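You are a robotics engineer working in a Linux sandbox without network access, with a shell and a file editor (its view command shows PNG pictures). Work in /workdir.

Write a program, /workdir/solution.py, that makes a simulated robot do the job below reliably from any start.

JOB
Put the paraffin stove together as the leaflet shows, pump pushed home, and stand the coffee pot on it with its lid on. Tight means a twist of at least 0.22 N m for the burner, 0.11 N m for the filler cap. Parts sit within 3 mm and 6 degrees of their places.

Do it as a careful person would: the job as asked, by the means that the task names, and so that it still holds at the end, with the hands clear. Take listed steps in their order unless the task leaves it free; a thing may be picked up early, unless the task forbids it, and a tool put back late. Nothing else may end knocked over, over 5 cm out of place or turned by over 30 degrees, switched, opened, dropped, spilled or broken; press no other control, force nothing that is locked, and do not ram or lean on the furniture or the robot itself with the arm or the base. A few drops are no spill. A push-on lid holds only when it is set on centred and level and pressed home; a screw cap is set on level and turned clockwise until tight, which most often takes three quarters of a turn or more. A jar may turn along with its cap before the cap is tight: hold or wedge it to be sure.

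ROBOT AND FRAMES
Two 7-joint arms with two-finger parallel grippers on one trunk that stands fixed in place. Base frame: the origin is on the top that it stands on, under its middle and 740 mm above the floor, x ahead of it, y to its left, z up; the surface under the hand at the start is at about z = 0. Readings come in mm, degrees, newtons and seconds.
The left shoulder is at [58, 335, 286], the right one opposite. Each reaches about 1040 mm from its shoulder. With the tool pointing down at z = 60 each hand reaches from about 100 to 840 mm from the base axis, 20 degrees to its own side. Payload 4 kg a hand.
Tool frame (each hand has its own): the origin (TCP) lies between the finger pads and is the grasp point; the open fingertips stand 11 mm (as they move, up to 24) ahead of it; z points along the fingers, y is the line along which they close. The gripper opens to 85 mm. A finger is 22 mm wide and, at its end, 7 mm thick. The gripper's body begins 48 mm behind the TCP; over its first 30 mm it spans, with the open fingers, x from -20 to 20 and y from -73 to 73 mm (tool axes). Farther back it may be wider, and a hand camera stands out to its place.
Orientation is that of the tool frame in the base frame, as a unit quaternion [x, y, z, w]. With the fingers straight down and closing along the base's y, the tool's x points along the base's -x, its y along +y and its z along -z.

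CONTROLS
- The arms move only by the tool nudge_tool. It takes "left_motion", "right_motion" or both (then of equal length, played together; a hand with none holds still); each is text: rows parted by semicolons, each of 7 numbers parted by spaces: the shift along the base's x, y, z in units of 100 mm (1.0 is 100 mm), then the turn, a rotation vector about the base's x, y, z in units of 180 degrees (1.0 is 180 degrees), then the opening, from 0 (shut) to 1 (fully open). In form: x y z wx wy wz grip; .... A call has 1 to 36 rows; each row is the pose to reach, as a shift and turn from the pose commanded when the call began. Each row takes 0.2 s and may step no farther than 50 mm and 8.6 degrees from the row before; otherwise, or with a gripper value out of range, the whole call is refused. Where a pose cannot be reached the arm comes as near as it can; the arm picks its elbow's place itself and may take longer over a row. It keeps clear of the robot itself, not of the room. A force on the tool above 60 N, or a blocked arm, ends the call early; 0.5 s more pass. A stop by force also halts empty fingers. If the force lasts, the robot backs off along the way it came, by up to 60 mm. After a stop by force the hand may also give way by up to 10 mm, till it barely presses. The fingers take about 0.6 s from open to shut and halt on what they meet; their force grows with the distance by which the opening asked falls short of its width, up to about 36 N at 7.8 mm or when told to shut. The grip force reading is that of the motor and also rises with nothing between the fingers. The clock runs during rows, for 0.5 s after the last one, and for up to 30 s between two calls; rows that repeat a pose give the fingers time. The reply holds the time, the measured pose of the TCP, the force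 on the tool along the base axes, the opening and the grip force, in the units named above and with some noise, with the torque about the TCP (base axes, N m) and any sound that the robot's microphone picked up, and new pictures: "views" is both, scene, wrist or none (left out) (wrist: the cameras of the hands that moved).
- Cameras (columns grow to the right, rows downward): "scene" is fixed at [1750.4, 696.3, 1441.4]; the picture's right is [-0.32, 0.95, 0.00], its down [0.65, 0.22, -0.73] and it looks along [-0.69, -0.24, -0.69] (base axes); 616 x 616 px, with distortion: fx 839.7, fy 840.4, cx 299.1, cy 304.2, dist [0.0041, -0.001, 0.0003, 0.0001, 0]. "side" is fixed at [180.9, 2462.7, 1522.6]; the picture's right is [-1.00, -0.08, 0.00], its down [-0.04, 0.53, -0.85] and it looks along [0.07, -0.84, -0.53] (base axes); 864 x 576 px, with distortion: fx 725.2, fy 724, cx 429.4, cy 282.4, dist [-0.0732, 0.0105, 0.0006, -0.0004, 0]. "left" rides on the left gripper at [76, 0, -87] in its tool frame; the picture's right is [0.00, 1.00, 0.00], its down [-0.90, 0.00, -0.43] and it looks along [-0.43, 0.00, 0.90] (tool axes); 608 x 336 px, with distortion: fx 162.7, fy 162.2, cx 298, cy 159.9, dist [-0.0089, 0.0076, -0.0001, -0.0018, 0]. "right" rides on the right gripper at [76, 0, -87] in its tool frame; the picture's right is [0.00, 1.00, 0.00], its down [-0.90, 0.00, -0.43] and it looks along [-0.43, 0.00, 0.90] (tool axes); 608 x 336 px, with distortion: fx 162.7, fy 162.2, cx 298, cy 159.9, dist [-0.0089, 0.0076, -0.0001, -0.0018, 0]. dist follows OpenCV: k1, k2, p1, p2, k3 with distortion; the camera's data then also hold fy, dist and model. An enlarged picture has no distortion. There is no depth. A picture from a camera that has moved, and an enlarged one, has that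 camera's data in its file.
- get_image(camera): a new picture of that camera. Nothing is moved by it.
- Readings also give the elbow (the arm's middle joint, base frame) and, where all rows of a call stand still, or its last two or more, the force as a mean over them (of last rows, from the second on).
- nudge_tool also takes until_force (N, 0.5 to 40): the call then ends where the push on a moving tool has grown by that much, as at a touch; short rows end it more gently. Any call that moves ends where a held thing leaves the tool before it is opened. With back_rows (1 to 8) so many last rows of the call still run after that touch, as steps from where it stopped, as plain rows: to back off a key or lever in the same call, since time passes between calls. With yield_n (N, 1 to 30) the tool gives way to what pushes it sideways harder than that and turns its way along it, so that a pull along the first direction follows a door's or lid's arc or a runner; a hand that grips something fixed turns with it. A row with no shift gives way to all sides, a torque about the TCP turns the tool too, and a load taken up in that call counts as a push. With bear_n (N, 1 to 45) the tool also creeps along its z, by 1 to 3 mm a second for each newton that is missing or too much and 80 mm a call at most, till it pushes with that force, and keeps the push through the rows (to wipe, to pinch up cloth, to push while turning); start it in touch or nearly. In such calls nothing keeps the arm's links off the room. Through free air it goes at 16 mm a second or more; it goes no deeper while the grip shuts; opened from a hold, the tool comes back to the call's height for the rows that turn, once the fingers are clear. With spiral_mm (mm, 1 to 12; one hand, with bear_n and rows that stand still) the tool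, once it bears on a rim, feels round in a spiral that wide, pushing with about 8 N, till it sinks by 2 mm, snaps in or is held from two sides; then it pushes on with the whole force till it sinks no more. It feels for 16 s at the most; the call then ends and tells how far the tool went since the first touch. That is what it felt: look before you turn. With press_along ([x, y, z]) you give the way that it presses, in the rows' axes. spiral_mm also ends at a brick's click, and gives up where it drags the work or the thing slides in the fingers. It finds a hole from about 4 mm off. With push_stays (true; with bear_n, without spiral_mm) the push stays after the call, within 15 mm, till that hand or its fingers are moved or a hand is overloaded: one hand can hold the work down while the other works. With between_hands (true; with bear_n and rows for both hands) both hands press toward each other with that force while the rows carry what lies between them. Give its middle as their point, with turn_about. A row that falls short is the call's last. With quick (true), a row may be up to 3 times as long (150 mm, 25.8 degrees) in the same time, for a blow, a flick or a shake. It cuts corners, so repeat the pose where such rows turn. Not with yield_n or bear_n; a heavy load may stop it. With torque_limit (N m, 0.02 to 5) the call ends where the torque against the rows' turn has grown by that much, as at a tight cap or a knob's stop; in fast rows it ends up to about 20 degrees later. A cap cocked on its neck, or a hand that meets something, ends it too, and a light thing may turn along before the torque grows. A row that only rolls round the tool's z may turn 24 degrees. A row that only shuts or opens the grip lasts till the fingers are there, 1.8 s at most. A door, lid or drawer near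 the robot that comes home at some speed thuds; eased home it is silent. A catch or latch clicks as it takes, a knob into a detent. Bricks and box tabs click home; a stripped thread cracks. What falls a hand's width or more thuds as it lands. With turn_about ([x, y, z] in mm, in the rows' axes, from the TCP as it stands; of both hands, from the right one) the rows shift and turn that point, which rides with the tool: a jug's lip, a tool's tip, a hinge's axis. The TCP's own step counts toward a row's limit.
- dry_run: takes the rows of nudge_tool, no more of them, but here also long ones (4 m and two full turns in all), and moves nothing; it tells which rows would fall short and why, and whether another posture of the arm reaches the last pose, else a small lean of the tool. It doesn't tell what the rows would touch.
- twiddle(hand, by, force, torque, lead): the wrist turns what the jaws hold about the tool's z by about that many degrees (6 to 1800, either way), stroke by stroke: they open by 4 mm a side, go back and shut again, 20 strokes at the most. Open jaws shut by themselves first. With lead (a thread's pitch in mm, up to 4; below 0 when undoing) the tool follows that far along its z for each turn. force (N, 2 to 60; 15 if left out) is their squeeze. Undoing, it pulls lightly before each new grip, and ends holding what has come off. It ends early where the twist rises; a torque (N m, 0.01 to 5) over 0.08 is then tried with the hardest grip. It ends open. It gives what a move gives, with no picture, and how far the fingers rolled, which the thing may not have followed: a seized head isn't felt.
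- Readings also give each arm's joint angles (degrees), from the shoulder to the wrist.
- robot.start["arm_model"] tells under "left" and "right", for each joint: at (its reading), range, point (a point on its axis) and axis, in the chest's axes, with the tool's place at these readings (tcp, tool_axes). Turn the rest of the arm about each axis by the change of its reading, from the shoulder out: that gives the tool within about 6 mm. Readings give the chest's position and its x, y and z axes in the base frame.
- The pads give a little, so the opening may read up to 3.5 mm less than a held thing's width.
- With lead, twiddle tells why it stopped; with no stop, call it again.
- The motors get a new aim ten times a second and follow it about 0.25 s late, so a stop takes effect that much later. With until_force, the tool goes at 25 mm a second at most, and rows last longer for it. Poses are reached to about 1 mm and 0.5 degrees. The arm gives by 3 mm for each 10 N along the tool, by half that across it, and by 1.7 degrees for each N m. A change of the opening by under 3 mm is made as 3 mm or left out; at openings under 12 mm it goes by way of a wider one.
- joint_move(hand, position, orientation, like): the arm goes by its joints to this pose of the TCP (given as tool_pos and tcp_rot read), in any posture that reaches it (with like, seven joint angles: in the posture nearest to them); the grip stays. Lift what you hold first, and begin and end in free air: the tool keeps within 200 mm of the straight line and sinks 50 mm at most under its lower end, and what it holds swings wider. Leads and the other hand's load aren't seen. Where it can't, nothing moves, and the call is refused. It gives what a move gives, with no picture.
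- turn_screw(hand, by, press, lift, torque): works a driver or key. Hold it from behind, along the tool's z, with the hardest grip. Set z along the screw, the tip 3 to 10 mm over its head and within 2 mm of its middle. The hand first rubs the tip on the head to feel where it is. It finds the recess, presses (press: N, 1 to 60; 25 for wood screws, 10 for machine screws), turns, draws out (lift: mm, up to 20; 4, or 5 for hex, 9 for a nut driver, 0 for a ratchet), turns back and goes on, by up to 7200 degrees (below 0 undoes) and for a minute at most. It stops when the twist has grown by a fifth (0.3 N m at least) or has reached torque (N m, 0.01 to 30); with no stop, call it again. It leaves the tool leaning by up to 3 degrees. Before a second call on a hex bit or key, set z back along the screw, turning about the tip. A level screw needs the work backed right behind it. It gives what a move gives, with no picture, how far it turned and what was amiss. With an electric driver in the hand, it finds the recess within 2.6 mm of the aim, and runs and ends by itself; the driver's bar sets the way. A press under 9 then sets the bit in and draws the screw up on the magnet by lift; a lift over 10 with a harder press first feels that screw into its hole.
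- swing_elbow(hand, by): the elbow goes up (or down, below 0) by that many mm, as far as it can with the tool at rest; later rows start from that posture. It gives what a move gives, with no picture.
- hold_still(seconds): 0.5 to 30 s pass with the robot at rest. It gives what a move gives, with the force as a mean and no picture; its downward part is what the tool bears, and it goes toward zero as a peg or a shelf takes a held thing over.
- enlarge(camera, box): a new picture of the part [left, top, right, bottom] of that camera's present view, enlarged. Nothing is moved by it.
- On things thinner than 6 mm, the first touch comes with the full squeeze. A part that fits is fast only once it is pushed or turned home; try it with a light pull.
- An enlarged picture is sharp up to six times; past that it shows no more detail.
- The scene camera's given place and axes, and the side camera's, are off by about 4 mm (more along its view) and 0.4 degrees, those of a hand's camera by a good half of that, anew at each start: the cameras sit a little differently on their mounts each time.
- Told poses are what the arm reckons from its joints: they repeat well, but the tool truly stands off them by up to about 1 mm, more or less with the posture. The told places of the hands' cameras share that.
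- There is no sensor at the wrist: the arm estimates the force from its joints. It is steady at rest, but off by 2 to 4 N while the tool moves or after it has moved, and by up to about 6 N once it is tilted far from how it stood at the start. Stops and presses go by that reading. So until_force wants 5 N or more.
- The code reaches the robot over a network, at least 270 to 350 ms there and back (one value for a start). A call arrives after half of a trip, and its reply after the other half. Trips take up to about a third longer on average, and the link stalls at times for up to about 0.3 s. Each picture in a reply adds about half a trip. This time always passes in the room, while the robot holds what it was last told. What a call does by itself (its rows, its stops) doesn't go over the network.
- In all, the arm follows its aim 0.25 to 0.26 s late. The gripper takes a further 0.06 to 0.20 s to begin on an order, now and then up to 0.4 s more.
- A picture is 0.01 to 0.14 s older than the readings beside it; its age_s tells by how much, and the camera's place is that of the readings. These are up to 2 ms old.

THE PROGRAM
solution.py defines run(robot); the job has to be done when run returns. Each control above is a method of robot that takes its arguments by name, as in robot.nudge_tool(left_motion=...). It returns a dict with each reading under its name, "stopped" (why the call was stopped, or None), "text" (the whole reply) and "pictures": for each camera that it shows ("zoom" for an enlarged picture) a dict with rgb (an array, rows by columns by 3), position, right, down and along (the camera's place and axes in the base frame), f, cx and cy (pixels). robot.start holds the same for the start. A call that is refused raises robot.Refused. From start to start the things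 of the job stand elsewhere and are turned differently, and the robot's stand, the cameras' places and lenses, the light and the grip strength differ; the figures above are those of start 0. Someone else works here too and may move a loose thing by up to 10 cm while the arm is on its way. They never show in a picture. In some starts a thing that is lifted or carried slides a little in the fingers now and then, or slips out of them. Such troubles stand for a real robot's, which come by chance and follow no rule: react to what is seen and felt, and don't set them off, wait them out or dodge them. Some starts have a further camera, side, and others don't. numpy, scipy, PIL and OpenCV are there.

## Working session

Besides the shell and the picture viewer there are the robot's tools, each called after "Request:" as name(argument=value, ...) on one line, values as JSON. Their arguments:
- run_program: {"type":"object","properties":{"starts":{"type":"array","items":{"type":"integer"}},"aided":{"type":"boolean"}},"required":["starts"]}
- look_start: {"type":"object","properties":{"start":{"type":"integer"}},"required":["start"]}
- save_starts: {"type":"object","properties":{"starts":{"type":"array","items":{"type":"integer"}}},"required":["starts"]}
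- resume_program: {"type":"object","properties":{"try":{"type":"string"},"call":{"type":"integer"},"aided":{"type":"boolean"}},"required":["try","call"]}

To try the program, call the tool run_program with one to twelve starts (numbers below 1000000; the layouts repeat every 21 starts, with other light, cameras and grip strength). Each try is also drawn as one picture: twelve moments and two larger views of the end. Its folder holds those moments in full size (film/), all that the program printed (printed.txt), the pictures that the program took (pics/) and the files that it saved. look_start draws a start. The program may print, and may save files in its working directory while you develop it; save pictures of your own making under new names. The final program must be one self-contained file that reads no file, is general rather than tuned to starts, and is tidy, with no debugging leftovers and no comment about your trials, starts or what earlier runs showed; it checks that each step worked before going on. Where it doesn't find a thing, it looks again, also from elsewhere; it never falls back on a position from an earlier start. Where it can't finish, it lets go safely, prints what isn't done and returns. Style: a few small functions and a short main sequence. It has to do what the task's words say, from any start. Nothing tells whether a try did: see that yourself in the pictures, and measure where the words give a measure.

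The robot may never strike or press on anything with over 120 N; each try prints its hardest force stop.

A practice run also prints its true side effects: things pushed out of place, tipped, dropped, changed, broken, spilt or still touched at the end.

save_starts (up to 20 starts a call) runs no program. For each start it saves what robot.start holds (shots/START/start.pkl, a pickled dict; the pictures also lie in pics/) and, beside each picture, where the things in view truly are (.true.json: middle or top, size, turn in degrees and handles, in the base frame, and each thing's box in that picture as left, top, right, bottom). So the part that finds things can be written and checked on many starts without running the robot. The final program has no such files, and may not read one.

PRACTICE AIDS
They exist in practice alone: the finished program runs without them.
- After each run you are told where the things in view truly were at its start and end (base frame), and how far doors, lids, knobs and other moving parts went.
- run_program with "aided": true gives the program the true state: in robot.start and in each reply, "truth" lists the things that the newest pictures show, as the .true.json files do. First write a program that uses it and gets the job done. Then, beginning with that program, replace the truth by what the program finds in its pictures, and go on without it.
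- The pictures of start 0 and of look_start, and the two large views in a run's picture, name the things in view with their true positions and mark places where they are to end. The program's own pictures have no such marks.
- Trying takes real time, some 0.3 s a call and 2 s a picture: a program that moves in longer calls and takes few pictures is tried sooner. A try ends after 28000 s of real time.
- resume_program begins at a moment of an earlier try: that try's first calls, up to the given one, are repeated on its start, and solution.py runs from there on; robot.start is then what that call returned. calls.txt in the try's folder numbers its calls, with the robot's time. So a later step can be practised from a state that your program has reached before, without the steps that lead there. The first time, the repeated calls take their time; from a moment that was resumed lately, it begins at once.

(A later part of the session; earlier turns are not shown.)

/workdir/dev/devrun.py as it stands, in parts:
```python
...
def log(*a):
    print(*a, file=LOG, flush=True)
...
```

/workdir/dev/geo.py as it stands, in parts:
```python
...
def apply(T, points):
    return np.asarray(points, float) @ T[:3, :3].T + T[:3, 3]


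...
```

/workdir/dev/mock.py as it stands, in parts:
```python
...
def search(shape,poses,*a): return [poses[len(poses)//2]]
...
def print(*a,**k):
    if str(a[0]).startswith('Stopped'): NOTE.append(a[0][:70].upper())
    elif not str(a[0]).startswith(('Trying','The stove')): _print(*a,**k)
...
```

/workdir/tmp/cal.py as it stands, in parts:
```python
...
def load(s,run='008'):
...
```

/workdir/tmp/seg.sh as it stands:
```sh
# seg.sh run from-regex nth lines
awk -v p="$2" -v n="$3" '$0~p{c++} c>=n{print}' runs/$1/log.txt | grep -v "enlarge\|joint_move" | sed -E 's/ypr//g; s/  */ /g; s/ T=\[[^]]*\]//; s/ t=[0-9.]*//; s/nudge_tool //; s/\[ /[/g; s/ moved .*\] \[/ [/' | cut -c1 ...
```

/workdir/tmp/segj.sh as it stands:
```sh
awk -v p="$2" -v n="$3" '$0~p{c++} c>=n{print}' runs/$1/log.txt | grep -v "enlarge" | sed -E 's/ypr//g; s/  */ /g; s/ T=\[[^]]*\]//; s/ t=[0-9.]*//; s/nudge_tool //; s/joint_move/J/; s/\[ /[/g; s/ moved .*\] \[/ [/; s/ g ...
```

```bash
cd /workdir && W=190 sh tmp/segj.sh 029_start138 '###### pot' 1 200 | awk 'NR<=175'
```

```text
###### pot
plan pot right 15.7 grasp 89 first 6.9 [360. 200. 0.] [90. 0. 0.]
#651 J L p=[386.5,329.4,594.8] F=[0.2,-2.1,-0.4] w=61.7 q=[1,-5,1,60,0,105,0] 
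#652 R p=[498.1,-141.3,285.2] F=[-0.6,1.8,0.3] w=84.7 
#653 J R p=[701.7,-175.1,91.8] F=[-1.3,0.6,0.0] w=84.7 q=[2,53,-1,69,-28,53,-9] 
#654 J R p=[932.2,-83.5,125.8] F=[-1.1,0.2,-1.3] w=84.7 q=[16,66,0,50,-3,13,29] 
 located pot 0.56 [960.68 -33.51 0.91] [93.65 -0. -0. ] [0.56 0.56 0.56 0.33]
#656 R p=[932.2,-83.7,125.6] F=[-1.4,0.4,-1.2] w=18.5 
#657 R p=[953.5,-77.5,111.1] F=[-1.0,3.1,2.7] w=18.5 
#658 R p=[954.6,-78.8,108.2] F=[-1.3,4.7,2.3] w=18.5 
 located pot 0.58 [962.48 -38.17 0.78] [96.01 -0. -0. ] [0.24 0.58 0.57 0.4 ]
#660 R p=[957.0,-84.2,106.4] F=[-2.5,4.3,1.8] w=18.5 
#661 R p=[958.4,-84.7,107.9] F=[-2.5,0.9,-0.5] w=18.5 
#662 R p=[957.4,-82.0,110.0] F=[-0.6,0.8,-0.6] w=18.5 
 located pot 0.59 [961.63 -44.87 1.25] [99.75 -0. -0. ] [0.16 0.59 0.59 0.48]
#664 R p=[959.5,-89.9,108.5] F=[0.3,1.5,-0.4] w=18.5 
 located pot 0.54 [961.36 -48.4 1.23] [100.82 -0. -0. ] [0.47 0.54 0.45 0.34]
#666 R p=[960.3,-93.7,109.6] F=[-1.0,2.0,-0.8] w=18.5 
#667 R p=[960.2,-93.7,109.4] F=[-1.0,1.7,-0.8] w=18.5 
#668 {'until_force': 12} R p=[981.0,-85.0,91.4] F=[1.4,2.0,2.5] w=18.5 stopped in row 9 (right hand): the force on the tool changed by as much as was asked; the commanded pose now lies on th
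#669 R p=[931.1,-107.0,135.5] F=[-2.2,0.5,-1.2] w=18.5 
!!!! FAILED the right hand missed the pot
#670 R p=[931.1,-107.2,134.9] F=[-2.2,0.8,-0.7] w=32.4 
#671 R p=[881.5,-127.4,177.8] F=[-2.5,0.5,-2.1] w=32.4 
#672 J R p=[835.8,-121.5,215.7] F=[0.4,-0.4,-1.1] w=32.4 q=[10,52,-1,53,-15,43,27] 
#674 J R p=[824.9,-11.0,219.6] F=[-1.5,0.1,-1.8] w=32.4 q=[34,59,0,42,41,54,113] 
 located pot 0.44 [956.04 -54.84 1.23] [100.77 -0. -0. ] [0.13 0.44 0.44 0.28]
#676 J L p=[387.0,332.4,594.3] F=[0.0,-2.8,-1.1] w=61.7 q=[1,-5,2,60,0,105,0] 
#677 L p=[387.0,332.4,594.3] F=[0.0,-2.8,-1.1] w=85.2 
#678 J R p=[737.9,-71.6,499.2] F=[0.3,2.6,-0.9] w=32.4 q=[34,39,-1,31,34,79,134] 
#679 R p=[737.9,-71.4,499.7] F=[0.6,2.2,-1.2] w=85.2 
#680 J R p=[558.2,-535.2,565.2] F=[-2.1,0.4,-0.9] w=85.2 q=[-13,17,0,45,16,92,67] 
#681 J R p=[223.3,-612.8,594.4] F=[-0.7,-0.6,-2.1] w=85.2 q=[-56,-5,4,60,0,105,0] 
#682 J L p=[292.2,134.6,478.2] F=[-0.9,0.2,-0.9] w=85.2 q=[20,0,-20,75,0,105,0] 
#688 J L p=[531.3,204.0,558.7] F=[-1.9,-0.6,-0.7] w=85.2 q=[14,15,-1,45,0,100,0] 
#696 J L p=[385.4,358.8,594.7] F=[-0.2,-1.6,0.7] w=85.2 q=[-5,-5,1,60,0,105,0] 
#705 J L p=[386.9,329.9,594.3] F=[0.2,-0.8,-0.3] w=85.2 q=[-2,-5,-2,60,0,105,0] 
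#706 J R p=[375.4,-385.6,533.5] F=[-1.8,0.8,1.0] w=85.2 q=[-17,-2,-6,67,0,105,0] 
#707 J R p=[292.1,-134.1,478.2] F=[-0.6,0.9,-0.3] w=85.2 q=[9,1,-31,74,1,105,0] 
#713 J R p=[530.6,-203.7,559.1] F=[-0.7,1.9,-0.6] w=85.2 q=[14,15,-1,44,0,100,0] 
#721 J R p=[385.9,-357.9,594.0] F=[-1.4,0.9,-0.2] w=85.2 q=[-5,-5,0,60,0,105,0] 
detect pot
 votes [1.41 0.39 0.19]
#730 J R p=[667.3,-275.4,453.0] F=[-1.3,-0.1,-0.8] w=85.2 q=[10,24,1,56,10,75,-18] 
#731 J R p=[809.5,-55.7,214.9] F=[-1.8,0.5,0.5] w=85.2 q=[26,52,1,53,19,45,-36] 
#733 J R p=[855.8,-155.1,218.9] F=[-0.9,2.6,-0.5] w=85.2 q=[2,54,-1,53,-42,45,-113] 
 located pot 0.42 [955.88 -53.64 0.01] [100.53 -0. -0. ] [0.42 0.42 0.42 0.42]
#735 J R p=[808.8,-55.5,215.3] F=[-1.2,0.8,-0.2] w=85.2 q=[26,51,0,53,20,45,-36] 
#737 J R p=[854.7,-154.8,218.9] F=[-0.8,0.9,-0.5] w=85.2 q=[2,54,0,54,-43,45,-113] 
 located pot 0.40 [956.19 -53.38 0.01] [100.48 -0. 0. ] [0.24 0.4 0.4 0.27]
#739 J R p=[810.3,-54.6,215.1] F=[-0.5,-1.0,-0.8] w=85.2 q=[26,52,1,52,19,46,-35] 
#741 J R p=[856.1,-154.2,218.9] F=[0.2,1.6,-2.2] w=85.2 q=[2,54,0,53,-43,45,-113] 
 located pot 0.42 [956.07 -53.66 0.01] [100.53 -0. -0. ] [0.26 0.41 0.42 0.41]
###### pot
plan pot right 15.6 grasp 79 first 6.8 [380. -240. 0.] [180. 0. 0.]
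#743 J R p=[934.0,-107.3,125.2] F=[-1.8,1.2,-0.5] w=85.2 q=[11,66,1,50,-38,17,-110] 
 located pot 0.51 [956.08 -53.92 0.2 ] [100.93 -0. -0. ] [0.51 0.51 0.51 0.51]
#745 R p=[934.1,-107.6,125.7] F=[-1.8,1.1,-0.4] w=18.0 
#746 R p=[955.7,-97.2,112.8] F=[-2.9,0.9,5.5] w=18.0 
#747 R p=[954.6,-99.4,106.3] F=[-2.1,4.7,4.8] w=18.0 
#748 R p=[954.0,-100.8,106.1] F=[-1.2,3.7,2.7] w=18.0 
 located pot 0.47 [960.22 -59.64 0.48] [102.81 -0. -0. ] [0.12 0.47 0.44 0.47]
#750 R p=[961.2,-105.6,107.5] F=[-1.9,1.2,-0.9] w=18.0 
#751 R p=[960.6,-105.7,108.6] F=[-1.9,1.8,-0.4] w=18.0 
 located pot 0.49 [960.43 -64.24 0.08] [104.87 -0. -0. ] [0.42 0.49 0.45 0.48]
#753 R p=[962.8,-109.1,110.0] F=[-3.1,4.6,1.6] w=18.0 
#754 R p=[962.0,-110.1,107.8] F=[-1.3,4.2,2.4] w=18.0 
 located pot 0.48 [961.07 -68.32 0.35] [104.68 -0. -0. ] [0.48 0.48 0.49 0.49]
#756 R p=[962.4,-114.8,106.1] F=[-0.7,3.2,0.4] w=18.0 
#757 R p=[963.0,-113.6,107.9] F=[-1.0,1.3,-1.4] w=18.0 
#758 R p=[963.4,-113.6,109.0] F=[-1.0,1.2,-1.5] w=18.0 
#759 {'until_force': 12} R p=[989.4,-100.0,88.4] F=[-1.4,1.5,-0.2] w=18.0 stopped in row 9 (right hand): the force on the tool changed by as much as was asked; the commanded pose now lies on
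#760 R p=[942.4,-124.7,132.9] F=[-1.2,2.4,-1.0] w=18.0 
!!!! FAILED the right hand missed the pot
#761 R p=[942.4,-124.4,132.8] F=[-2.0,2.2,-1.4] w=31.9 
#762 R p=[894.1,-149.4,176.2] F=[-1.6,1.2,-1.2] w=31.9 
#763 J R p=[815.2,-69.2,215.4] F=[-1.7,-0.5,-2.3] w=31.9 q=[24,51,0,53,19,44,-34] 
#765 J R p=[860.6,-168.4,219.6] F=[-2.0,1.8,-2.3] w=31.9 q=[0,55,-1,52,-42,47,-114] 
 located pot 0.44 [959.94 -74.98 0.35] [105.03 -0. -0. ] [0.18 0.44 0.44 0.43]
#767 J L p=[387.0,331.8,594.3] F=[-0.2,-0.7,0.3] w=85.2 q=[-3,-5,-1,60,-1,105,1] 
#768 J R p=[777.3,-170.4,500.4] F=[0.7,-0.4,-1.6] w=31.9 q=[1,39,2,30,-32,77,-137] 
#769 R p=[777.4,-170.7,499.9] F=[0.5,-0.1,-1.6] w=85.2 
#770 J R p=[566.5,-526.4,566.7] F=[-1.5,1.5,-0.9] w=85.2 q=[-29,17,2,46,-17,91,-68] 
#771 J R p=[223.3,-613.1,594.8] F=[0.3,1.9,-1.0] w=85.2 q=[-58,-5,2,60,0,105,0] 
#772 J L p=[292.4,134.8,477.9] F=[-1.0,-0.6,-0.8] w=85.2 q=[17,1,-23,74,0,105,0] 
#778 J L p=[530.9,203.8,558.0] F=[-1.4,-1.6,0.1] w=85.2 q=[15,15,0,45,0,100,0] 
#786 J L p=[384.9,358.4,594.0] F=[0.6,-0.8,-0.6] w=85.2 q=[-5,-5,1,60,0,105,0] 
#795 J L p=[387.0,330.2,594.0] F=[-0.7,0.7,0.1] w=85.2 q=[-3,-5,-2,60,0,105,0] 
#796 J R p=[376.1,-385.6,534.5] F=[-1.3,-0.3,-0.6] w=85.2 q=[-11,-2,-1,68,0,105,0] 
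#797 J R p=[293.1,-134.3,478.2] F=[-0.8,1.1,0.0] w=85.2 q=[14,1,-26,74,0,105,0] 
#803 J R p=[531.6,-204.2,558.3] F=[-3.2,1.4,-0.6] w=85.2 q=[14,15,-2,45,0,100,0] 
#811 J R p=[385.5,-359.1,595.5] F=[-1.6,1.4,-0.6] w=85.2 q=[-5,-5,0,60,0,105,0] 
detect pot
 votes [1.39 0.17]
#820 J R p=[667.6,-283.1,452.0] F=[-2.2,-0.4,-1.1] w=85.2 q=[9,23,0,57,10,74,-17] 
#821 J R p=[814.6,-76.6,214.8] F=[-2.8,-0.3,-0.6] w=85.2 q=[24,51,1,54,19,44,-34] 
#823 J R p=[860.0,-176.2,218.5] F=[-3.1,1.1,-2.4] w=85.2 q=[0,55,0,52,-43,47,-112] 
 located pot 0.43 [960.05 -74.58 0.02] [104.91 -0. -0. ] [0.43 0.43 0.43 0.43]
#825 J R p=[813.9,-77.1,214.6] F=[-1.3,0.1,-0.6] w=85.2 q=[24,51,1,54,18,44,-33] 
#827 J R p=[859.4,-176.5,218.7] F=[-0.3,0.6,-1.7] w=85.2 q=[0,55,0,52,-43,47,-112] 
 located pot 0.44 [960.08 -74.52 0.02] [104.92 -0. -0. ] [0.24 0.44 0.44 0.44]
###### pot
plan pot right 18.7 grasp 89 first 9.9 [360. 200. 0.] [90. 0. 0.]
#829 J R p=[906.4,-153.7,171.2] F=[-1.1,1.0,-1.6] w=85.2 q=[3,61,-2,49,-41,34,-16] 
#830 J R p=[943.0,-130.4,125.6] F=[-1.6,2.6,-0.4] w=85.2 q=[8,67,0,46,-44,23,81] 
 located pot 0.56 [960.41 -74.96 1.12] [105.19 -0. -0. ] [0.56 0.56 0.38 0.33]
#832 R p=[943.0,-130.5,125.7] F=[-1.6,2.5,-0.3] w=17.5 
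#833 R p=[964.0,-120.8,116.7] F=[-4.9,0.5,5.4] w=17.5 
#834 R p=[962.8,-118.1,114.0] F=[-5.7,1.0,10.8] w=18.0 
#835 R p=[962.6,-116.5,112.0] F=[-5.0,4.2,12.0] w=18.5 
!!!! FAILED the right hand didn't get where it should
#836 R p=[963.3,-116.9,113.4] F=[-0.8,1.5,-1.7] w=32.9 
#837 R p=[912.8,-148.3,139.8] F=[-1.7,1.7,-2.7] w=32.9 
###### pot
plan pot left 20.6 grasp 176 first 8.2 [340. 240. 0.] [-135. 0. 0.]
#838 J R p=[709.0,-532.1,431.9] F=[-0.8,3.9,-2.3] w=32.9 q=[-28,28,-3,58,-22,62,43] 
#839 J R p=[223.1,-612.8,594.6] F=[-0.7,2.2,0.5] w=32.9 q=[-52,-6,7,60,1,105,-1] 
#840 J L p=[703.5,109.4,435.4] F=[-1.5,-1.4,-0.3] w=85.2 q=[4,30,-1,59,-37,65,51] 
#841 J L p=[884.4,56.1,109.2] F=[1.0,-3.5,-0.7] w=85.2 q=[9,65,-2,58,-72,24,101] 
 located pot 0.53 [955.96 -92.8 0.75] [98.34 -0. -0. ] [0.11 0.53 0.52 0.25]
#843 L p=[884.4,56.5,109.0] F=[1.1,-3.1,-0.5] w=24.5 
#844 L p=[911.7,30.0,91.8] F=[-1.5,-2.3,-0.7] w=24.5 
 located pot 0.51 [956.06 -92.14 -0.08] [98.54 -0. -0. ] [0.51 0.51 0.51 0.35]
#846 L p=[912.1,31.5,91.3] F=[-0.7,-2.3,0.2] w=24.5 
#847 L p=[910.6,30.1,91.1] F=[-0.2,-3.1,0.6] w=24.5 
#848 {'until_force': 12} L p=[933.3,5.7,65.9] F=[-1.1,-2.1,1.1] w=24.5 
#849 L p=[933.1,4.3,69.0] F=[-0.1,-4.0,3.6] w=11.3 
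#850 L p=[922.7,7.8,74.5] F=[-0.1,-2.8,-3.1] w=11.3 stopped in row 7 (left hand): the arm was blocked; the commanded pose is now the measured one
!!!! FAILED the left hand was stopped on its way
#851 L p=[916.6,8.8,77.8] F=[-0.6,-3.0,-4.0] w=11.3 stopped in row 7 (left hand): the arm was blocked; the commanded pose is now the measured one
###### pot
#852 J L p=[915.8,21.4,75.5] F=[-1.4,-2.4,-2.9] w=11.3 q=[12,74,-1,40,-50,29,73] 
#853 L p=[925.8,17.5,101.1] F=[-0.1,-3.5,-3.6] w=11.3 
#854 L p=[927.6,20.5,107.3] F=[-0.9,-2.0,-3.7] w=11.3 
#855 L p=[926.4,18.4,102.8] F=[1.1,-2.5,-3.3] w=11.3 
 located pot 0.24 [958.75 -79.31 32.84] [104.58 1.27 2.17] [0.24 0.24 0.22 0.25]
 located pot 0.52 [959.35 -78.15 39.21] [103.45 1.75 -3.58] [0.25 0.52 0.31 0.5 ]
#857 L p=[928.8,20.5,97.7] F=[0.1,-2.5,-3.6] w=11.3 
#858 {'until_force': 6} L p=[929.8,20.7,68.7] F=[0.0,-3.5,-0.7] w=11.3 
#859 L p=[929.9,20.9,65.5] F=[-0.2,-2.1,0.1] w=25.7 
#860 L p=[887.6,55.5,109.6] F=[-0.5,-2.9,0.1] w=25.7 
plan pot left 20.5 grasp 176 first 8.1 [340. 240. 0.] [-135. 0. 0.]
#861 L p=[887.9,55.4,109.3] F=[-0.3,-1.2,0.1] w=85.2 
#862 J L p=[884.5,58.0,107.2] F=[0.7,-2.1,0.0] w=85.2 q=[9,65,-1,58,-74,25,102] 
 located pot 0.52 [961.98 -74.38 0.04] [104.46 -0. -0. ] [0.52 0.52 0.37 0.51]
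#864 L p=[884.4,57.8,107.1] F=[0.8,-2.2,0.0] w=24.5 
#865 L p=[904.9,43.8,91.3] F=[-2.0,-3.0,0.0] w=24.5 
 located pot 0.51 [961.61 -73.95 0.39] [104.58 -0. -0. ] [0.51 0.51 0.33 0.34]
#867 L p=[904.0,43.9,91.3] F=[-1.1,-2.1,0.7] w=24.5 
#868 {'until_force': 12} L p=[929.5,21.3,66.2] F=[-0.9,-3.0,0.7] w=24.5 
#869 L p=[930.0,20.5,69.0] F=[-0.5,-3.5,2.3] w=11.3 
#870 L p=[919.8,24.6,77.3] F=[0.0,-2.7,-2.3] w=11.3 stopped in row 7 (left hand): the arm was blocked; the commanded pose is now the measured one
!!!! FAILED the left hand was stopped on its way
#871 L p=[913.7,26.0,81.6] F=[-0.6,-1.4,-3.2] w=11.3 
###### pot
#872 J L p=[927.7,19.9,128.3] F=[-0.5,-2.5,-4.7] w=11.3 q=[12,72,0,39,-53,30,75] 
#873 L p=[920.0,22.0,72.9] F=[-1.1,-3.4,-2.7] w=11.3 stopped in row 1 (left hand): the arm was blocked; the commanded pose is now the measured one
!!!! FAILED the left hand was stopped on its way
#874 L p=[921.5,22.4,105.5] F=[-0.6,-1.7,-2.5] w=11.3 
###### pot
#875 J L p=[896.3,8.8,186.9] F=[4.3,-2.8,16.6] w=11.3 q=[13,69,6,30,-44,48,57] stopped (left hand): the arm was blocked; the commanded pose is now the measured one
!!!! FAILED the left hand was stopped on its way
#876 L p=[886.8,9.8,162.1] F=[-1.2,-0.5,-0.8] w=0.0 stopped in row 7 (left hand): the held thing left the tool; the commanded pose is now the measured one
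#877 J L p=[886.8,9.8,162.0] F=[-0.9,-0.4,0.0] w=0.0 q=[14,70,6,30,-42,50,55] stopped (left hand): the held thing left the tool; the commanded pose is now the measured one
#878 J L p=[710.0,167.6,448.9] F=[-0.6,-1.3,0.1] w=0.0 q=[7,32,3,45,-21,77,27] 
#879 J L p=[387.0,330.2,594.7] F=[-0.2,-1.9,1.0] w=0.0 q=[2,-5,2,60,0,105,0] 
cpu 480
```

```bash
cd /workdir; grep -c "arm was blocked" runs/02[5-9]*/log.txt | grep -v ":0"; cat > tmp/torq.py <<'E'
import re,glob,numpy as np
from scipy.spatial.transform import Rotation as Rot
def tq(q,side):
    o=1 if side=='L' else -1
    q=np.array(q,float)*np.where([1,0,1,0,1,0,1],o,1)*[-1,1,1,1,1,1,1]
    u=Rot.from_euler('ZYZ',q[:3],degrees=True); f=u*Rot.from_euler('YZ',q[3:5],degrees=True); t=f*Rot.from_euler('YZ',q[5:],degrees=True)
    Z=[0,0,1]; b=np.array([np.cos(np.radians(q[0])),np.sin(np.radians(q[0])),0])
    own=9.81*(2.09*u.apply(Z)+.94*f.apply(Z)+.324*t.apply(Z))@b
    return own,(.42*u.apply(Z)+.314*f.apply(Z)+.31*t.apply(Z))@b
rows=[]
for fn in sorted(glob.glob('runs/02[5-9]*/log.txt')):
    step=''
    for l in open(fn):
        if l.startswith('######'): step=l[7:].strip()
        m=re.search(r'^#(\d+) .*joint_move +([LR]) p=(\[.*?\]) F=(\[.*?\]).* w=([\d.]+) g=([\d.]+) q=(\[.*?\])',l)
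        if m:
            own,r=tq(eval(m[7]),m[2]); load=(3.3 if step=='pot' else 5.6 if step=='' else 0)*(float(m[6])>10 and float(m[5])>2)
            rows.append((own+load*r,own,load,fn[5:-8],m[1],step,'BLOCKED'*('blocked' in l),m[7],m[3]))
rows.sort(reverse=True)
for r in rows[:45]: print('%.1f %.1f'%r[:2],*r[2:])
E
python3 tmp/torq.py; python3 - <<'E'
import pickle,numpy as np
A=pickle.load(open('/workdir/tmp/allth.pkl','rb'))
for k in sorted(A):
    d=lambda n:min(np.hypot(A[k][n]['centre'][0]-58,A[k][n]['centre'][1]-s) for s in (335,-335)) if n in A[k] else 0
    print(k,*['%s %d'%(n.split()[-1],d(n)) for n in ('copper coffee pot','stove tank','coffee pot lid','pot ring') ], [round(x) for x in A[k].get('copper coffee pot',{'centre':[]})['centre']], A[k].get('copper coffee pot',{}).get('yaw'))
E
```

```text
runs/029_start138/log.txt:5
runs/029_start139/log.txt:8
34.2 31.0 3.3 029_start139 832 pot BLOCKED [19, 78, 6, 41, -2, -5, 12] [987.4, 47.3, 98.5]
34.1 31.0 3.3 029_start139 834 pot BLOCKED [19, 74, 4, 36, 0, 15, 13] [972.5, 49.9, 112.9]
33.7 30.6 3.3 029_start139 836 pot BLOCKED [18, 71, 2, 32, 1, 32, 14] [939.5, 60.8, 127.7]
33.3 30.3 3.3 029_start138 872 pot  [12, 72, 0, 39, -53, 30, 75] [927.7, 19.9, 128.3]
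33.2 30.3 3.3 029_start138 852 pot  [12, 74, -1, 40, -50, 29, 73] [915.8, 21.4, 75.5]
33.1 30.1 3.3 029_start138 875 pot BLOCKED [13, 69, 6, 30, -44, 48, 57] [896.3, 8.8, 186.9]
32.7 29.8 3.3 029_start139 838 pot BLOCKED [18, 67, 1, 28, 2, 52, 15] [892.2, 76.4, 160.4]
31.0 31.0 0 027_start96 1220 lid  [18, 72, 1, 21, -2, 41, 1] [951.6, -36.8, 180.7]
30.8 30.8 0 027_start96 1207 lid  [18, 70, 1, 26, -2, 35, 2] [952.3, -37.2, 185.4]
30.1 30.1 0.0 029_start138 877 pot  [14, 70, 6, 30, -42, 50, 55] [886.8, 9.8, 162.0]
30.1 30.1 0 027_start96 1206 lid  [18, 65, 1, 31, -2, 37, 2] [936.8, -42.7, 229.2]
29.7 29.7 0.0 029_start138 830 pot  [8, 67, 0, 46, -44, 23, 81] [943.0, -130.4, 125.6]
29.6 29.6 0 027_start102 1157 lid  [35, 66, -2, 44, -72, 36, -91] [681.8, 340.9, 225.0]
29.5 29.5 0.0 029_start138 654 pot  [16, 66, 0, 50, -3, 13, 29] [932.2, -83.5, 125.8]
29.4 29.4 0.0 029_start138 743 pot  [11, 66, 1, 50, -38, 17, -110] [934.0, -107.3, 125.2]
29.4 29.4 0 027_start96 1209 lid  [0, 70, 0, 39, -73, 56, -82] [892.1, 87.0, 191.4]
29.4 29.4 0 027_start96 1222 lid  [0, 70, 0, 40, -73, 55, -81] [890.9, 86.6, 190.9]
29.2 29.2 0 027_start93 970 lid  [1, 73, -2, 34, -67, 68, -81] [836.0, -43.9, 191.1]
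29.0 29.0 0 028_start107 697 lid  [43, 62, -2, 52, -79, 27, -86] [603.8, 400.1, 225.5]
28.9 28.9 0 029_start139 154 pump  [26, 66, 2, 41, 9, 47, -56] [819.8, 10.9, 97.8]
28.8 28.8 0.0 029_start139 83   [21, 60, 0, 34, 4, 50, -7] [865.8, 40.5, 214.5]
28.8 28.8 0 026_start55 155 pump  [26, 65, 0, 42, 11, 47, -57] [817.8, 12.0, 96.9]
28.8 28.8 0 025_start42 323 burner  [78, 74, 2, 48, 70, 50, -123] [457.6, 396.6, 68.4]
28.8 28.8 0 028_start118 154 pump  [26, 65, 2, 42, 9, 47, -56] [818.7, 13.7, 97.2]
28.8 28.8 0 025_start42 329 burner  [73, 62, 1, 30, 51, 61, -88] [510.7, 396.4, 300.1]
28.7 28.7 0.0 029_start139 822 pot  [18, 77, 0, 65, -14, -41, 23] [934.5, 100.2, 74.3]
28.7 28.7 0.0 028_start118 81   [21, 60, 0, 35, 5, 51, -9] [862.7, -37.5, 214.0]
28.7 28.7 0.0 026_start55 82   [21, 60, 1, 36, 4, 50, -8] [860.7, -38.1, 214.5]
28.7 28.7 0 027_start101 1301 lid  [44, 70, -1, 39, -69, 69, -77] [417.0, -396.9, 191.3]
28.7 28.7 0.0 029_start135 660 pot  [18, 62, 2, 39, 11, 50, -162] [864.4, 123.7, 160.1]
28.6 28.6 0.0 029_start135 661 pot  [18, 62, 2, 41, 11, 48, -163] [864.7, 124.1, 142.1]
28.6 28.6 0 027_start93 322 spirit cup  [13, 67, -2, 33, 3, 68, -5] [801.2, -155.9, 92.8]
28.6 28.6 0.0 029_start135 638 pot  [17, 62, 0, 42, 12, 47, 20] [863.8, 125.5, 141.8]
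28.6 28.6 0.0 029_start138 829 pot  [3, 61, -2, 49, -41, 34, -16] [906.4, -153.7, 171.2]
28.6 28.6 0 027_start98 635 filler cap  [76, 71, -1, 23, 1, 86, 16] [223.2, 361.8, 96.3]
28.6 28.6 0 029_start135 275 spirit cup  [12, 67, -2, 34, 0, 67, 8] [798.8, -158.4, 92.1]
28.6 28.6 0 028_start109 749 lid  [35, 61, -2, 37, -51, 56, -106] [611.6, 321.7, 268.8]
28.5 28.5 0.0 029_start138 862 pot  [9, 65, -1, 58, -74, 25, 102] [884.5, 58.0, 107.2]
28.5 28.5 0.0 029_start138 841 pot  [9, 65, -2, 58, -72, 24, 101] [884.4, 56.1, 109.2]
28.5 28.5 0.0 029_start135 753 pot  [5, 65, -1, 43, -40, 54, 42] [837.5, 96.8, 134.4]
28.3 28.3 0 027_start98 569 filler cap  [70, 69, -1, 27, 1, 84, 104] [296.4, 334.6, 97.3]
28.3 25.9 3.3 025_start44 655 pot  [-31, 50, 1, 45, -12, 67, -55] [713.2, 656.5, 230.6]
28.2 28.2 0.0 029_start135 697 pot  [25, 60, 0, 52, 29, 33, 103] [852.4, 49.5, 135.1]
28.2 26.2 3.3 029_start139 843 pot  [4, 63, -3, 49, -73, 94, 127] [641.3, -24.1, 294.1]
28.2 28.2 0.0 029_start135 771 pot  [25, 60, 1, 53, 27, 31, -73] [855.4, 50.1, 134.3]
0 pot 213 tank 384 lid 377 ring 609 [80, -123, 46] 43.0
1 pot 271 tank 256 lid 411 ring 225 [329, -312, 46] 16.0
2 pot 693 tank 536 lid 511 ring 274 [672, 658, 46] 59.0
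3 pot 655 tank 410 lid 402 ring 167 [695, 488, 46] 7.0
4 pot 597 tank 464 lid 319 ring 263 [612, 560, 46] 88.0
5 pot 194 tank 355 lid 300 ring 637 [86, -143, 46] 139.0
6 pot 208 tank 421 lid 348 ring 510 [145, -145, 46] -61.0
7 pot 393 tank 437 lid 471 ring 363 [451, -338, 46] 104.0
8 pot 413 tank 210 lid 517 ring 515 [443, -185, 46] -59.0
9 pot 849 tank 492 lid 642 ring 183 [872, 91, 46] 171.0
10 pot 254 tank 418 lid 390 ring 198 [311, -361, 46] 90.0
11 pot 294 tank 421 lid 425 ring 418 [311, -486, 46] -152.0
12 pot 950 tank 524 lid 669 ring 206 [960, -34, 46] 94.0
13 pot 1001 tank 592 lid 729 ring 297 [1002, -1, 46] 78.0
14 pot 199 tank 302 lid 426 ring 362 [257, -338, 46] -173.0
15 pot 386 tank 276 lid 519 ring 349 [425, -213, 46] 58.0
16 pot 226 tank 293 lid 401 ring 403 [283, -310, 46] 162.0
17 pot 342 tank 272 lid 356 ring 228 [346, -520, 46] 124.0
18 pot 739 tank 292 lid 493 ring 261 [750, 597, 46] -88.0
19 pot 305 tank 421 lid 358 ring 361 [325, -483, 46] -106.0
20 pot 755 tank 411 lid 418 ring 218 [765, 602, 46] 10.0
```

```bash
cd /workdir && grep -H "FAILED" runs/029_*/log.txt | cut -c10- | sed 's/log.txt:!!!! FAILED//' | uniq -c; sh tmp/seg.sh 029_start139 '###### small cap' 1 60
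```

```text
      5 start125/ the left hand missed the pot
      1 start125/ the pot is not where it was
      1 start132/ the filler cap is not where it was
      1 start132/ the small cap slipped out of the fingers
      2 start132/ the small cap lies the other way round
      1 start134/ the ring is not where it was
      8 start135/ the left hand missed the pot
      1 start136/ the burner slipped out of the fingers
      2 start138/ the right hand missed the pot
      1 start138/ the right hand didn't get where it should
      4 start138/ the left hand was stopped on its way
      1 start139/ the filler cap slipped out of the fingers
      1 start139/ the burner slipped out of the fingers
      1 start139/ the small cap doesn't sit in its place
      2 start139/ the leg has slid in the fingers
      5 start139/ the left hand was stopped on its way
      1 start139/ the pot has slid in the fingers
      1 start139/ the pot slipped out of the fingers
###### small cap
plan small cap right 1.9 grasp 2 first 0.5 None
#514 R p=[554.4, -9.6, 218.2] F=[1.0, -1.2, 0.8] w=85.3 g=0.1 
 located small cap 0.59 [732.47 -72.65 0.12] [172.74 0. -0. ] [0.59 0.59 0.59 0.28]
#519 R p=[714.1, -69.5, 103.1] F=[1.2, -0.9, 1.0] w=36.4 g=0.1 
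#520 R p=[722.0, -70.9, 77.4] F=[0.5, -0.1, 1.2] w=36.4 g=0.1 
#521 R p=[719.9, -71.2, 74.7] F=[1.9, -0.2, 0.0] w=36.4 g=0.0 
#522 R p=[720.9, -71.4, 76.3] F=[0.2, -0.8, 0.3] w=36.4 g=0.1 
 located small cap 0.63 [732.49 -72.82 0.11] [172.74 0. -0. ] [0.63 0.63 0.26 0.63]
#524 R p=[720.3, -71.5, 75.7] F=[1.1, -0.8, 0.3] w=36.4 g=0.0 
#525 {'until_force': 12} R p=[729.2, -72.8, 34.9] F=[0.4, -0.6, 1.2] w=36.4 g=0.1 
#526 R p=[729.2, -72.8, 34.8] F=[0.3, -0.6, 1.2] w=22.3 g=38.1 
#527 R p=[728.8, -73.0, 94.8] F=[1.3, -0.7, 0.2] w=22.3 g=38.7 
 located tank 0.40 [556.01 -9.06 -1.15] [-19.04 0. 0. ] [0.4 0.4 0.37 0.37]
 located small cap 0.59 [555.23 -10.2 189.52] [116.62 -0.41 0.24] [0.59 0.59 0.32 0.42]
#538 R p=[554.7, -6.0, 191.7] F=[0.8, -0.8, 0.8] w=22.3 g=38.8 
 located tank 0.40 [556.13 -8.91 -1.27] [-19.18 0. 0. ] [0.4 0.39 0.38 0.38]
 located small cap 0.58 [555.47 -8.62 156.53] [116. 0.06 -0.02] [0.58 0.49 0.51 0.51]
#543 R p=[555.5, -6.8, 187.9] F=[1.3, -0.9, 1.6] w=22.3 g=39.4 
#544 {'until_force': 9} R p=[555.0, -7.0, 171.9] F=[0.0, -1.5, 1.3] w=22.3 g=38.5 stopped in row 12 (right hand): the force on the tool changed by as 
 lowered 1.0
#545 R p=[555.3, -6.0, 171.5] F=[0.5, -0.9, 0.3] w=36.0 g=0.1 
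#546 R p=[548.4, 6.9, 240.4] F=[1.4, -0.5, 0.3] w=36.0 g=0.0 
 located tank 0.38 [556.95 -8.51 -1.61] [-19.19 0. 0. ] [0.38 0.36 0.37 0.33]
 located small cap 0.57 [556.48 -7.33 135.72] [-19.32 1.05 6.83] [0.57 0.57 0.42 0.49]
== small cap off 0.7 mm 6.9 deg [-0.83 0.97 0.34] [-0.13 1.05 6.83]
!!!! FAILED the small cap doesn't sit in its place
#551 R p=[548.3, 6.8, 239.7] F=[1.5, -0.4, 0.8] w=50.0 g=0.1 
#552 R p=[541.3, 19.5, 308.3] F=[0.8, -0.8, 0.6] w=50.0 g=0.0 
###### small cap
plan small cap left 2.0 grasp 0 first 1.1 None
#556 L p=[435.3, -9.8, 273.8] F=[-0.4, -0.1, 0.5] w=85.3 g=0.1 
 located small cap 0.65 [554.91 -6.44 136.17] [85.56 -7.21 -0.85] [0.65 0.65 0.6 0.64]
#560 L p=[554.5, -20.2, 240.2] F=[-0.3, 0.7, -0.9] w=35.6 g=0.1 
#561 L p=[553.3, -16.3, 213.0] F=[-0.9, -0.3, -1.1] w=35.6 g=0.0 
 located small cap 0.66 [554.88 -5.98 136.26] [85.52 -7.66 -0.78] [0.66 0.66 0.57 0.23]
#563 L p=[553.3, -16.5, 213.0] F=[-1.4, -0.1, -1.0] w=35.6 g=0.0 
#564 {'until_force': 12} L p=[554.4, -10.7, 170.2] F=[-0.2, -0.4, -1.2] w=35.6 g=0.1 
#565 L p=[554.4, -10.9, 170.9] F=[0.2, -0.7, -0.7] w=23.0 g=38.9 
#566 L p=[553.9, -10.4, 230.9] F=[-1.2, -0.8, -1.3] w=23.0 g=38.2 
 located tank 0.42 [555.12 -8.65 -0.43] [-18.4 0. 0. ] [0.42 0.42 0.42 0.33]
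 located small cap 0.76 [554.83 -9.7 188.94] [40.76 7.37 0.38] [0.71 0.76 0.64 0.35]
#574 L p=[554.5, -10.7, 191.8] F=[0.1, 0.4, -1.1] w=23.0 g=38.8 
 located tank 0.41 [555.51 -8.26 -0.77] [-18.68 0. 0. ] [0.41 0.41 0.41 0.33]
 located small cap 0.76 [556.38 -8.18 157.39] [41.57 -0.17 -0.16] [0.76 0.76 0.65 0.59]
#579 L p=[554.0, -11.2, 187.8] F=[-0.5, -1.6, -0.7] w=23.0 g=38.7 
#580 {'until_force': 9} L p=[554.2, -10.1, 170.8] F=[-1.2, 0.4, -0.3] w=23.0 g=38.5 stopped in row 13 (left hand): the force on the tool changed by as
 lowered 0.15
#581 L p=[554.2, -10.9, 171.1] F=[-1.4, 0.0, 0.0] w=36.7 g=0.1 
#582 L p=[546.5, -16.3, 240.8] F=[-0.9, -0.8, -1.1] w=36.7 g=0.2 
 located tank 0.42 [555.16 -8.43 -1.16] [-18.59 0. 0. ] [0.42 0.42 0.42 0.41]
 located small cap 0.74 [555.57 -8.04 135.58] [-18.43 0.1 0.22] [0.74 0.74 0.74 0.51]
== small cap off 0.6 mm 0.2 deg [0.27 0.51 -0.26] [0.17 0.1 0.22]
###### large cap
plan large cap right 0.8 grasp 0 first 0.3 None
#589 R p=[597.6, -159.0, 219.9] F=[0.5, -0.7, -0.7] w=85.3 g=0.1 
 located large cap 0.64 [466.32 162.75 0.15] [-138.58 0. -0. ] [0.64 0.64 0.64 0.18]
#595 R p=[464.0, 163.1, 104.5] F=[0.3, -0.8, 0.1] w=53.3 g=0.0 
#596 R p=[466.5, 162.4, 76.1] F=[0.4, -0.8, -0.9] w=53.3 g=0.1 
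 located large cap 0.64 [466.27 163.05 0.21] [-138.58 0. -0. ] [0.64 0.64 0.16 0.21]
```

```bash
cd /workdir && sh tmp/segj.sh 029_start135 '###### pot' 1 400 | grep -A2 "until_force\|^plan" | grep -v "^--" | head -60;  sh tmp/segj.sh 029_start125 '###### pot' 1 400 | grep -A1 "until_force\|^plan" | grep -v "^--" | head -50
```

```text
plan pot left 8.2 grasp 94 first 3.0 [220. 20. 0.] [-135. 0. 0.]
#632 J R p=[294.7,-90.8,259.1] F=[-0.1,-1.8,0.2] w=53.6 q=[72,19,-1,105,31,80,24] 
#633 J R p=[371.0,-203.2,216.3] F=[-1.4,-1.0,-0.8] w=53.6 q=[48,16,2,114,30,64,63] 
#648 {'until_force': 12} L p=[899.2,124.4,80.9] F=[0.0,1.3,-0.4] w=17.9 
#649 L p=[898.8,124.3,80.9] F=[-0.6,1.1,0.2] w=6.8 
#650 L p=[899.0,123.4,81.7] F=[1.7,0.6,-0.6] w=18.5 
plan pot left 9.6 grasp 102 first 4.4 [200. 40. 0.] [-45. 0. 0.]
#658 L p=[793.5,168.4,240.6] F=[1.9,0.0,0.2] w=85.2 
#659 J L p=[794.8,169.8,240.9] F=[1.5,0.3,0.2] w=85.2 q=[3,47,0,58,-30,52,-124] 
#669 {'until_force': 12} L p=[900.4,126.7,80.6] F=[-0.1,0.6,-0.9] w=17.9 
#670 L p=[900.1,126.5,80.4] F=[0.0,-0.4,0.2] w=6.8 
#671 L p=[900.3,126.4,81.6] F=[-0.2,-0.5,-1.1] w=18.5 
plan pot left 10.3 grasp 33 first 3.6 [180. -20. 0.] [45. 0. 0.]
#679 L p=[769.1,63.1,240.6] F=[0.6,0.5,-0.1] w=85.2 
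#680 J L p=[835.4,70.1,135.1] F=[1.4,0.9,0.0] w=85.2 q=[15,56,0,64,-24,23,0] 
#686 {'until_force': 12} L p=[875.7,48.4,81.6] F=[1.0,1.1,0.2] w=17.9 
#687 L p=[875.7,48.6,81.4] F=[0.8,1.5,-0.3] w=8.1 
#688 L p=[875.7,48.3,81.9] F=[1.8,1.7,-0.2] w=17.6 
plan pot left 10.4 grasp 41 first 3.7 [220. 20. 0.] [-135. 0. 0.]
#696 L p=[772.4,62.5,241.4] F=[1.1,0.8,-0.2] w=85.2 
#697 J L p=[852.4,49.5,135.1] F=[0.5,1.3,0.0] w=85.2 q=[25,60,0,52,29,33,103] 
#703 {'until_force': 12} L p=[897.5,50.5,81.0] F=[0.3,1.1,-0.7] w=18.5 
#704 L p=[897.1,50.2,81.6] F=[-0.1,2.4,-1.1] w=8.1 
#705 L p=[897.2,49.9,81.6] F=[0.7,1.1,-1.2] w=17.9 
plan pot left 10.4 grasp 114 first 3.4 [220. 20. 0.] [-135. 0. 0.]
#713 L p=[772.6,60.4,240.6] F=[0.6,1.7,-0.7] w=85.2 
#714 J L p=[843.5,114.8,134.9] F=[1.2,-1.0,-1.1] w=85.2 q=[26,60,1,52,40,43,-35] 
#720 {'until_force': 12} L p=[886.6,129.7,82.6] F=[-0.7,0.7,-0.6] w=17.6 
#721 L p=[886.6,129.8,81.9] F=[-0.2,0.8,-0.7] w=7.5 
#722 L p=[886.4,130.2,82.9] F=[-0.3,1.0,-1.8] w=18.5 
plan pot left 10.8 grasp 96 first 3.7 [220. 20. 0.] [-90. 0. 0.]
#730 L p=[803.4,164.3,240.9] F=[1.5,0.9,0.6] w=85.2 
#731 J L p=[803.0,166.1,300.4] F=[0.7,0.3,-1.3] w=85.2 q=[4,46,1,48,-27,61,-130] 
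#741 {'until_force': 12} L p=[907.4,125.4,81.3] F=[0.5,0.4,0.3] w=18.5 
#742 L p=[907.2,125.1,81.0] F=[0.3,-0.2,-0.5] w=8.5 
#743 L p=[907.4,125.6,81.4] F=[0.9,1.1,-0.5] w=17.9 
plan pot left 11.0 grasp 15 first 4.1 [220. 20. 0.] [90. 0. 0.]
#751 L p=[776.3,62.0,240.9] F=[0.9,1.1,-0.8] w=85.2 
#752 J L p=[782.6,75.2,145.2] F=[1.2,0.7,0.2] w=85.2 q=[17,57,0,47,-5,55,83] 
#759 {'until_force': 12} L p=[860.2,56.7,81.6] F=[0.7,0.4,0.9] w=17.9 
#760 L p=[859.8,56.2,82.8] F=[1.8,-0.5,1.3] w=7.2 
#761 L p=[859.4,56.3,81.7] F=[2.5,0.6,0.6] w=17.9 
plan pot left 11.1 grasp 51 first 3.7 [180. 40. 0.] [-45. 0. 0.]
#769 L p=[778.0,63.9,241.0] F=[2.0,1.1,-0.6] w=85.2 
#770 J L p=[820.5,54.7,185.9] F=[1.5,0.8,0.3] w=85.2 q=[27,55,-1,52,30,44,24] 
#777 {'until_force': 12} L p=[901.3,48.3,81.9] F=[0.8,2.0,-0.8] w=17.9 
#778 L p=[901.0,47.7,81.4] F=[0.8,1.1,-1.7] w=8.5 
#779 L p=[901.7,48.6,81.3] F=[1.6,1.3,-1.0] w=17.9 
plan pot left 1.3 grasp 2 first 0.7 None
#653 J R p=[498.5,-476.7,447.8] F=[-1.0,2.1,1.3] w=61.1 q=[-36,24,2,57,-29,106,-30] 
#666 {'until_force': 12} L p=[779.0,642.6,84.2] F=[-0.8,1.2,1.1] w=17.7 
#667 L p=[778.6,642.9,83.7] F=[-0.8,1.2,-0.6] w=5.6 
plan pot left 1.6 grasp 137 first 1.0 None
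#735 J L p=[769.6,578.4,145.8] F=[-0.3,1.8,-0.3] w=85.2 q=[-26,57,-2,48,-16,58,-13] 
#741 {'until_force': 12} L p=[795.8,571.4,83.4] F=[-1.5,-0.3,0.3] w=17.7 
#742 L p=[795.6,571.2,83.7] F=[0.1,-1.1,0.5] w=5.6 
plan pot left 2.1 grasp 10 first 1.3 None
#810 J L p=[762.4,626.9,146.1] F=[0.2,0.6,0.8] w=85.2 q=[-19,55,2,52,6,51,-140] 
#816 {'until_force': 12} L p=[784.4,643.7,82.1] F=[-0.9,-0.1,-0.2] w=18.3 
#817 L p=[784.0,644.1,81.6] F=[-1.4,1.3,-0.8] w=5.6 
plan pot left 3.1 grasp 121 first 1.5 None
#826 L p=[674.4,658.3,240.2] F=[0.0,-0.7,0.2] w=85.2 
#835 {'until_force': 12} L p=[781.9,561.9,80.5] F=[-0.5,0.9,0.7] w=18.0 
#836 L p=[781.4,561.9,80.0] F=[-2.0,0.9,1.5] w=6.5 
plan pot left 3.1 grasp 4 first 1.5 None
#845 L p=[742.9,498.7,239.6] F=[-0.4,0.9,0.0] w=85.2 
#854 {'until_force': 12} L p=[789.8,642.9,82.1] F=[0.0,-0.2,0.6] w=17.7 
#855 L p=[790.2,642.2,81.9] F=[-0.5,0.3,-0.2] w=6.8 
plan pot left 3.3 grasp 12 first 1.7 None
#922 J L p=[757.5,632.3,140.4] F=[-0.2,1.0,0.2] w=85.2 q=[-24,50,2,68,-7,32,-128] 
plan pot left 0.7 grasp 135 first 0.3 None
#987 J L p=[711.3,559.4,146.5] F=[-0.7,1.3,-0.2] w=85.2 q=[-29,57,-2,48,-19,71,-10] 
#993 {'until_force': 12} L p=[726.5,541.4,80.4] F=[-0.2,-0.4,1.1] w=18.3 
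#994 L p=[727.1,541.7,81.1] F=[0.8,-0.8,0.0] w=4.0 
#1014 {'until_force': 9} L p=[579.4,47.8,267.3] F=[0.4,0.4,1.5] w=4.0 
 lowered 1.83
plan lid left 0.8 grasp 0 first 0.1 None
#1021 J R p=[525.7,-305.8,381.0] F=[0.8,1.6,0.3] w=85.2 q=[33,17,-1,95,53,79,29] 
#1034 {'until_force': 12} L p=[440.2,506.4,49.8] F=[-0.1,0.9,1.4] w=36.3 
#1035 L p=[440.2,506.4,50.8] F=[0.7,1.0,2.6] w=22.0 
#1052 {'until_force': 9} L p=[538.3,58.6,317.6] F=[0.4,1.3,2.6] w=22.0 
 lowered -0.09
```

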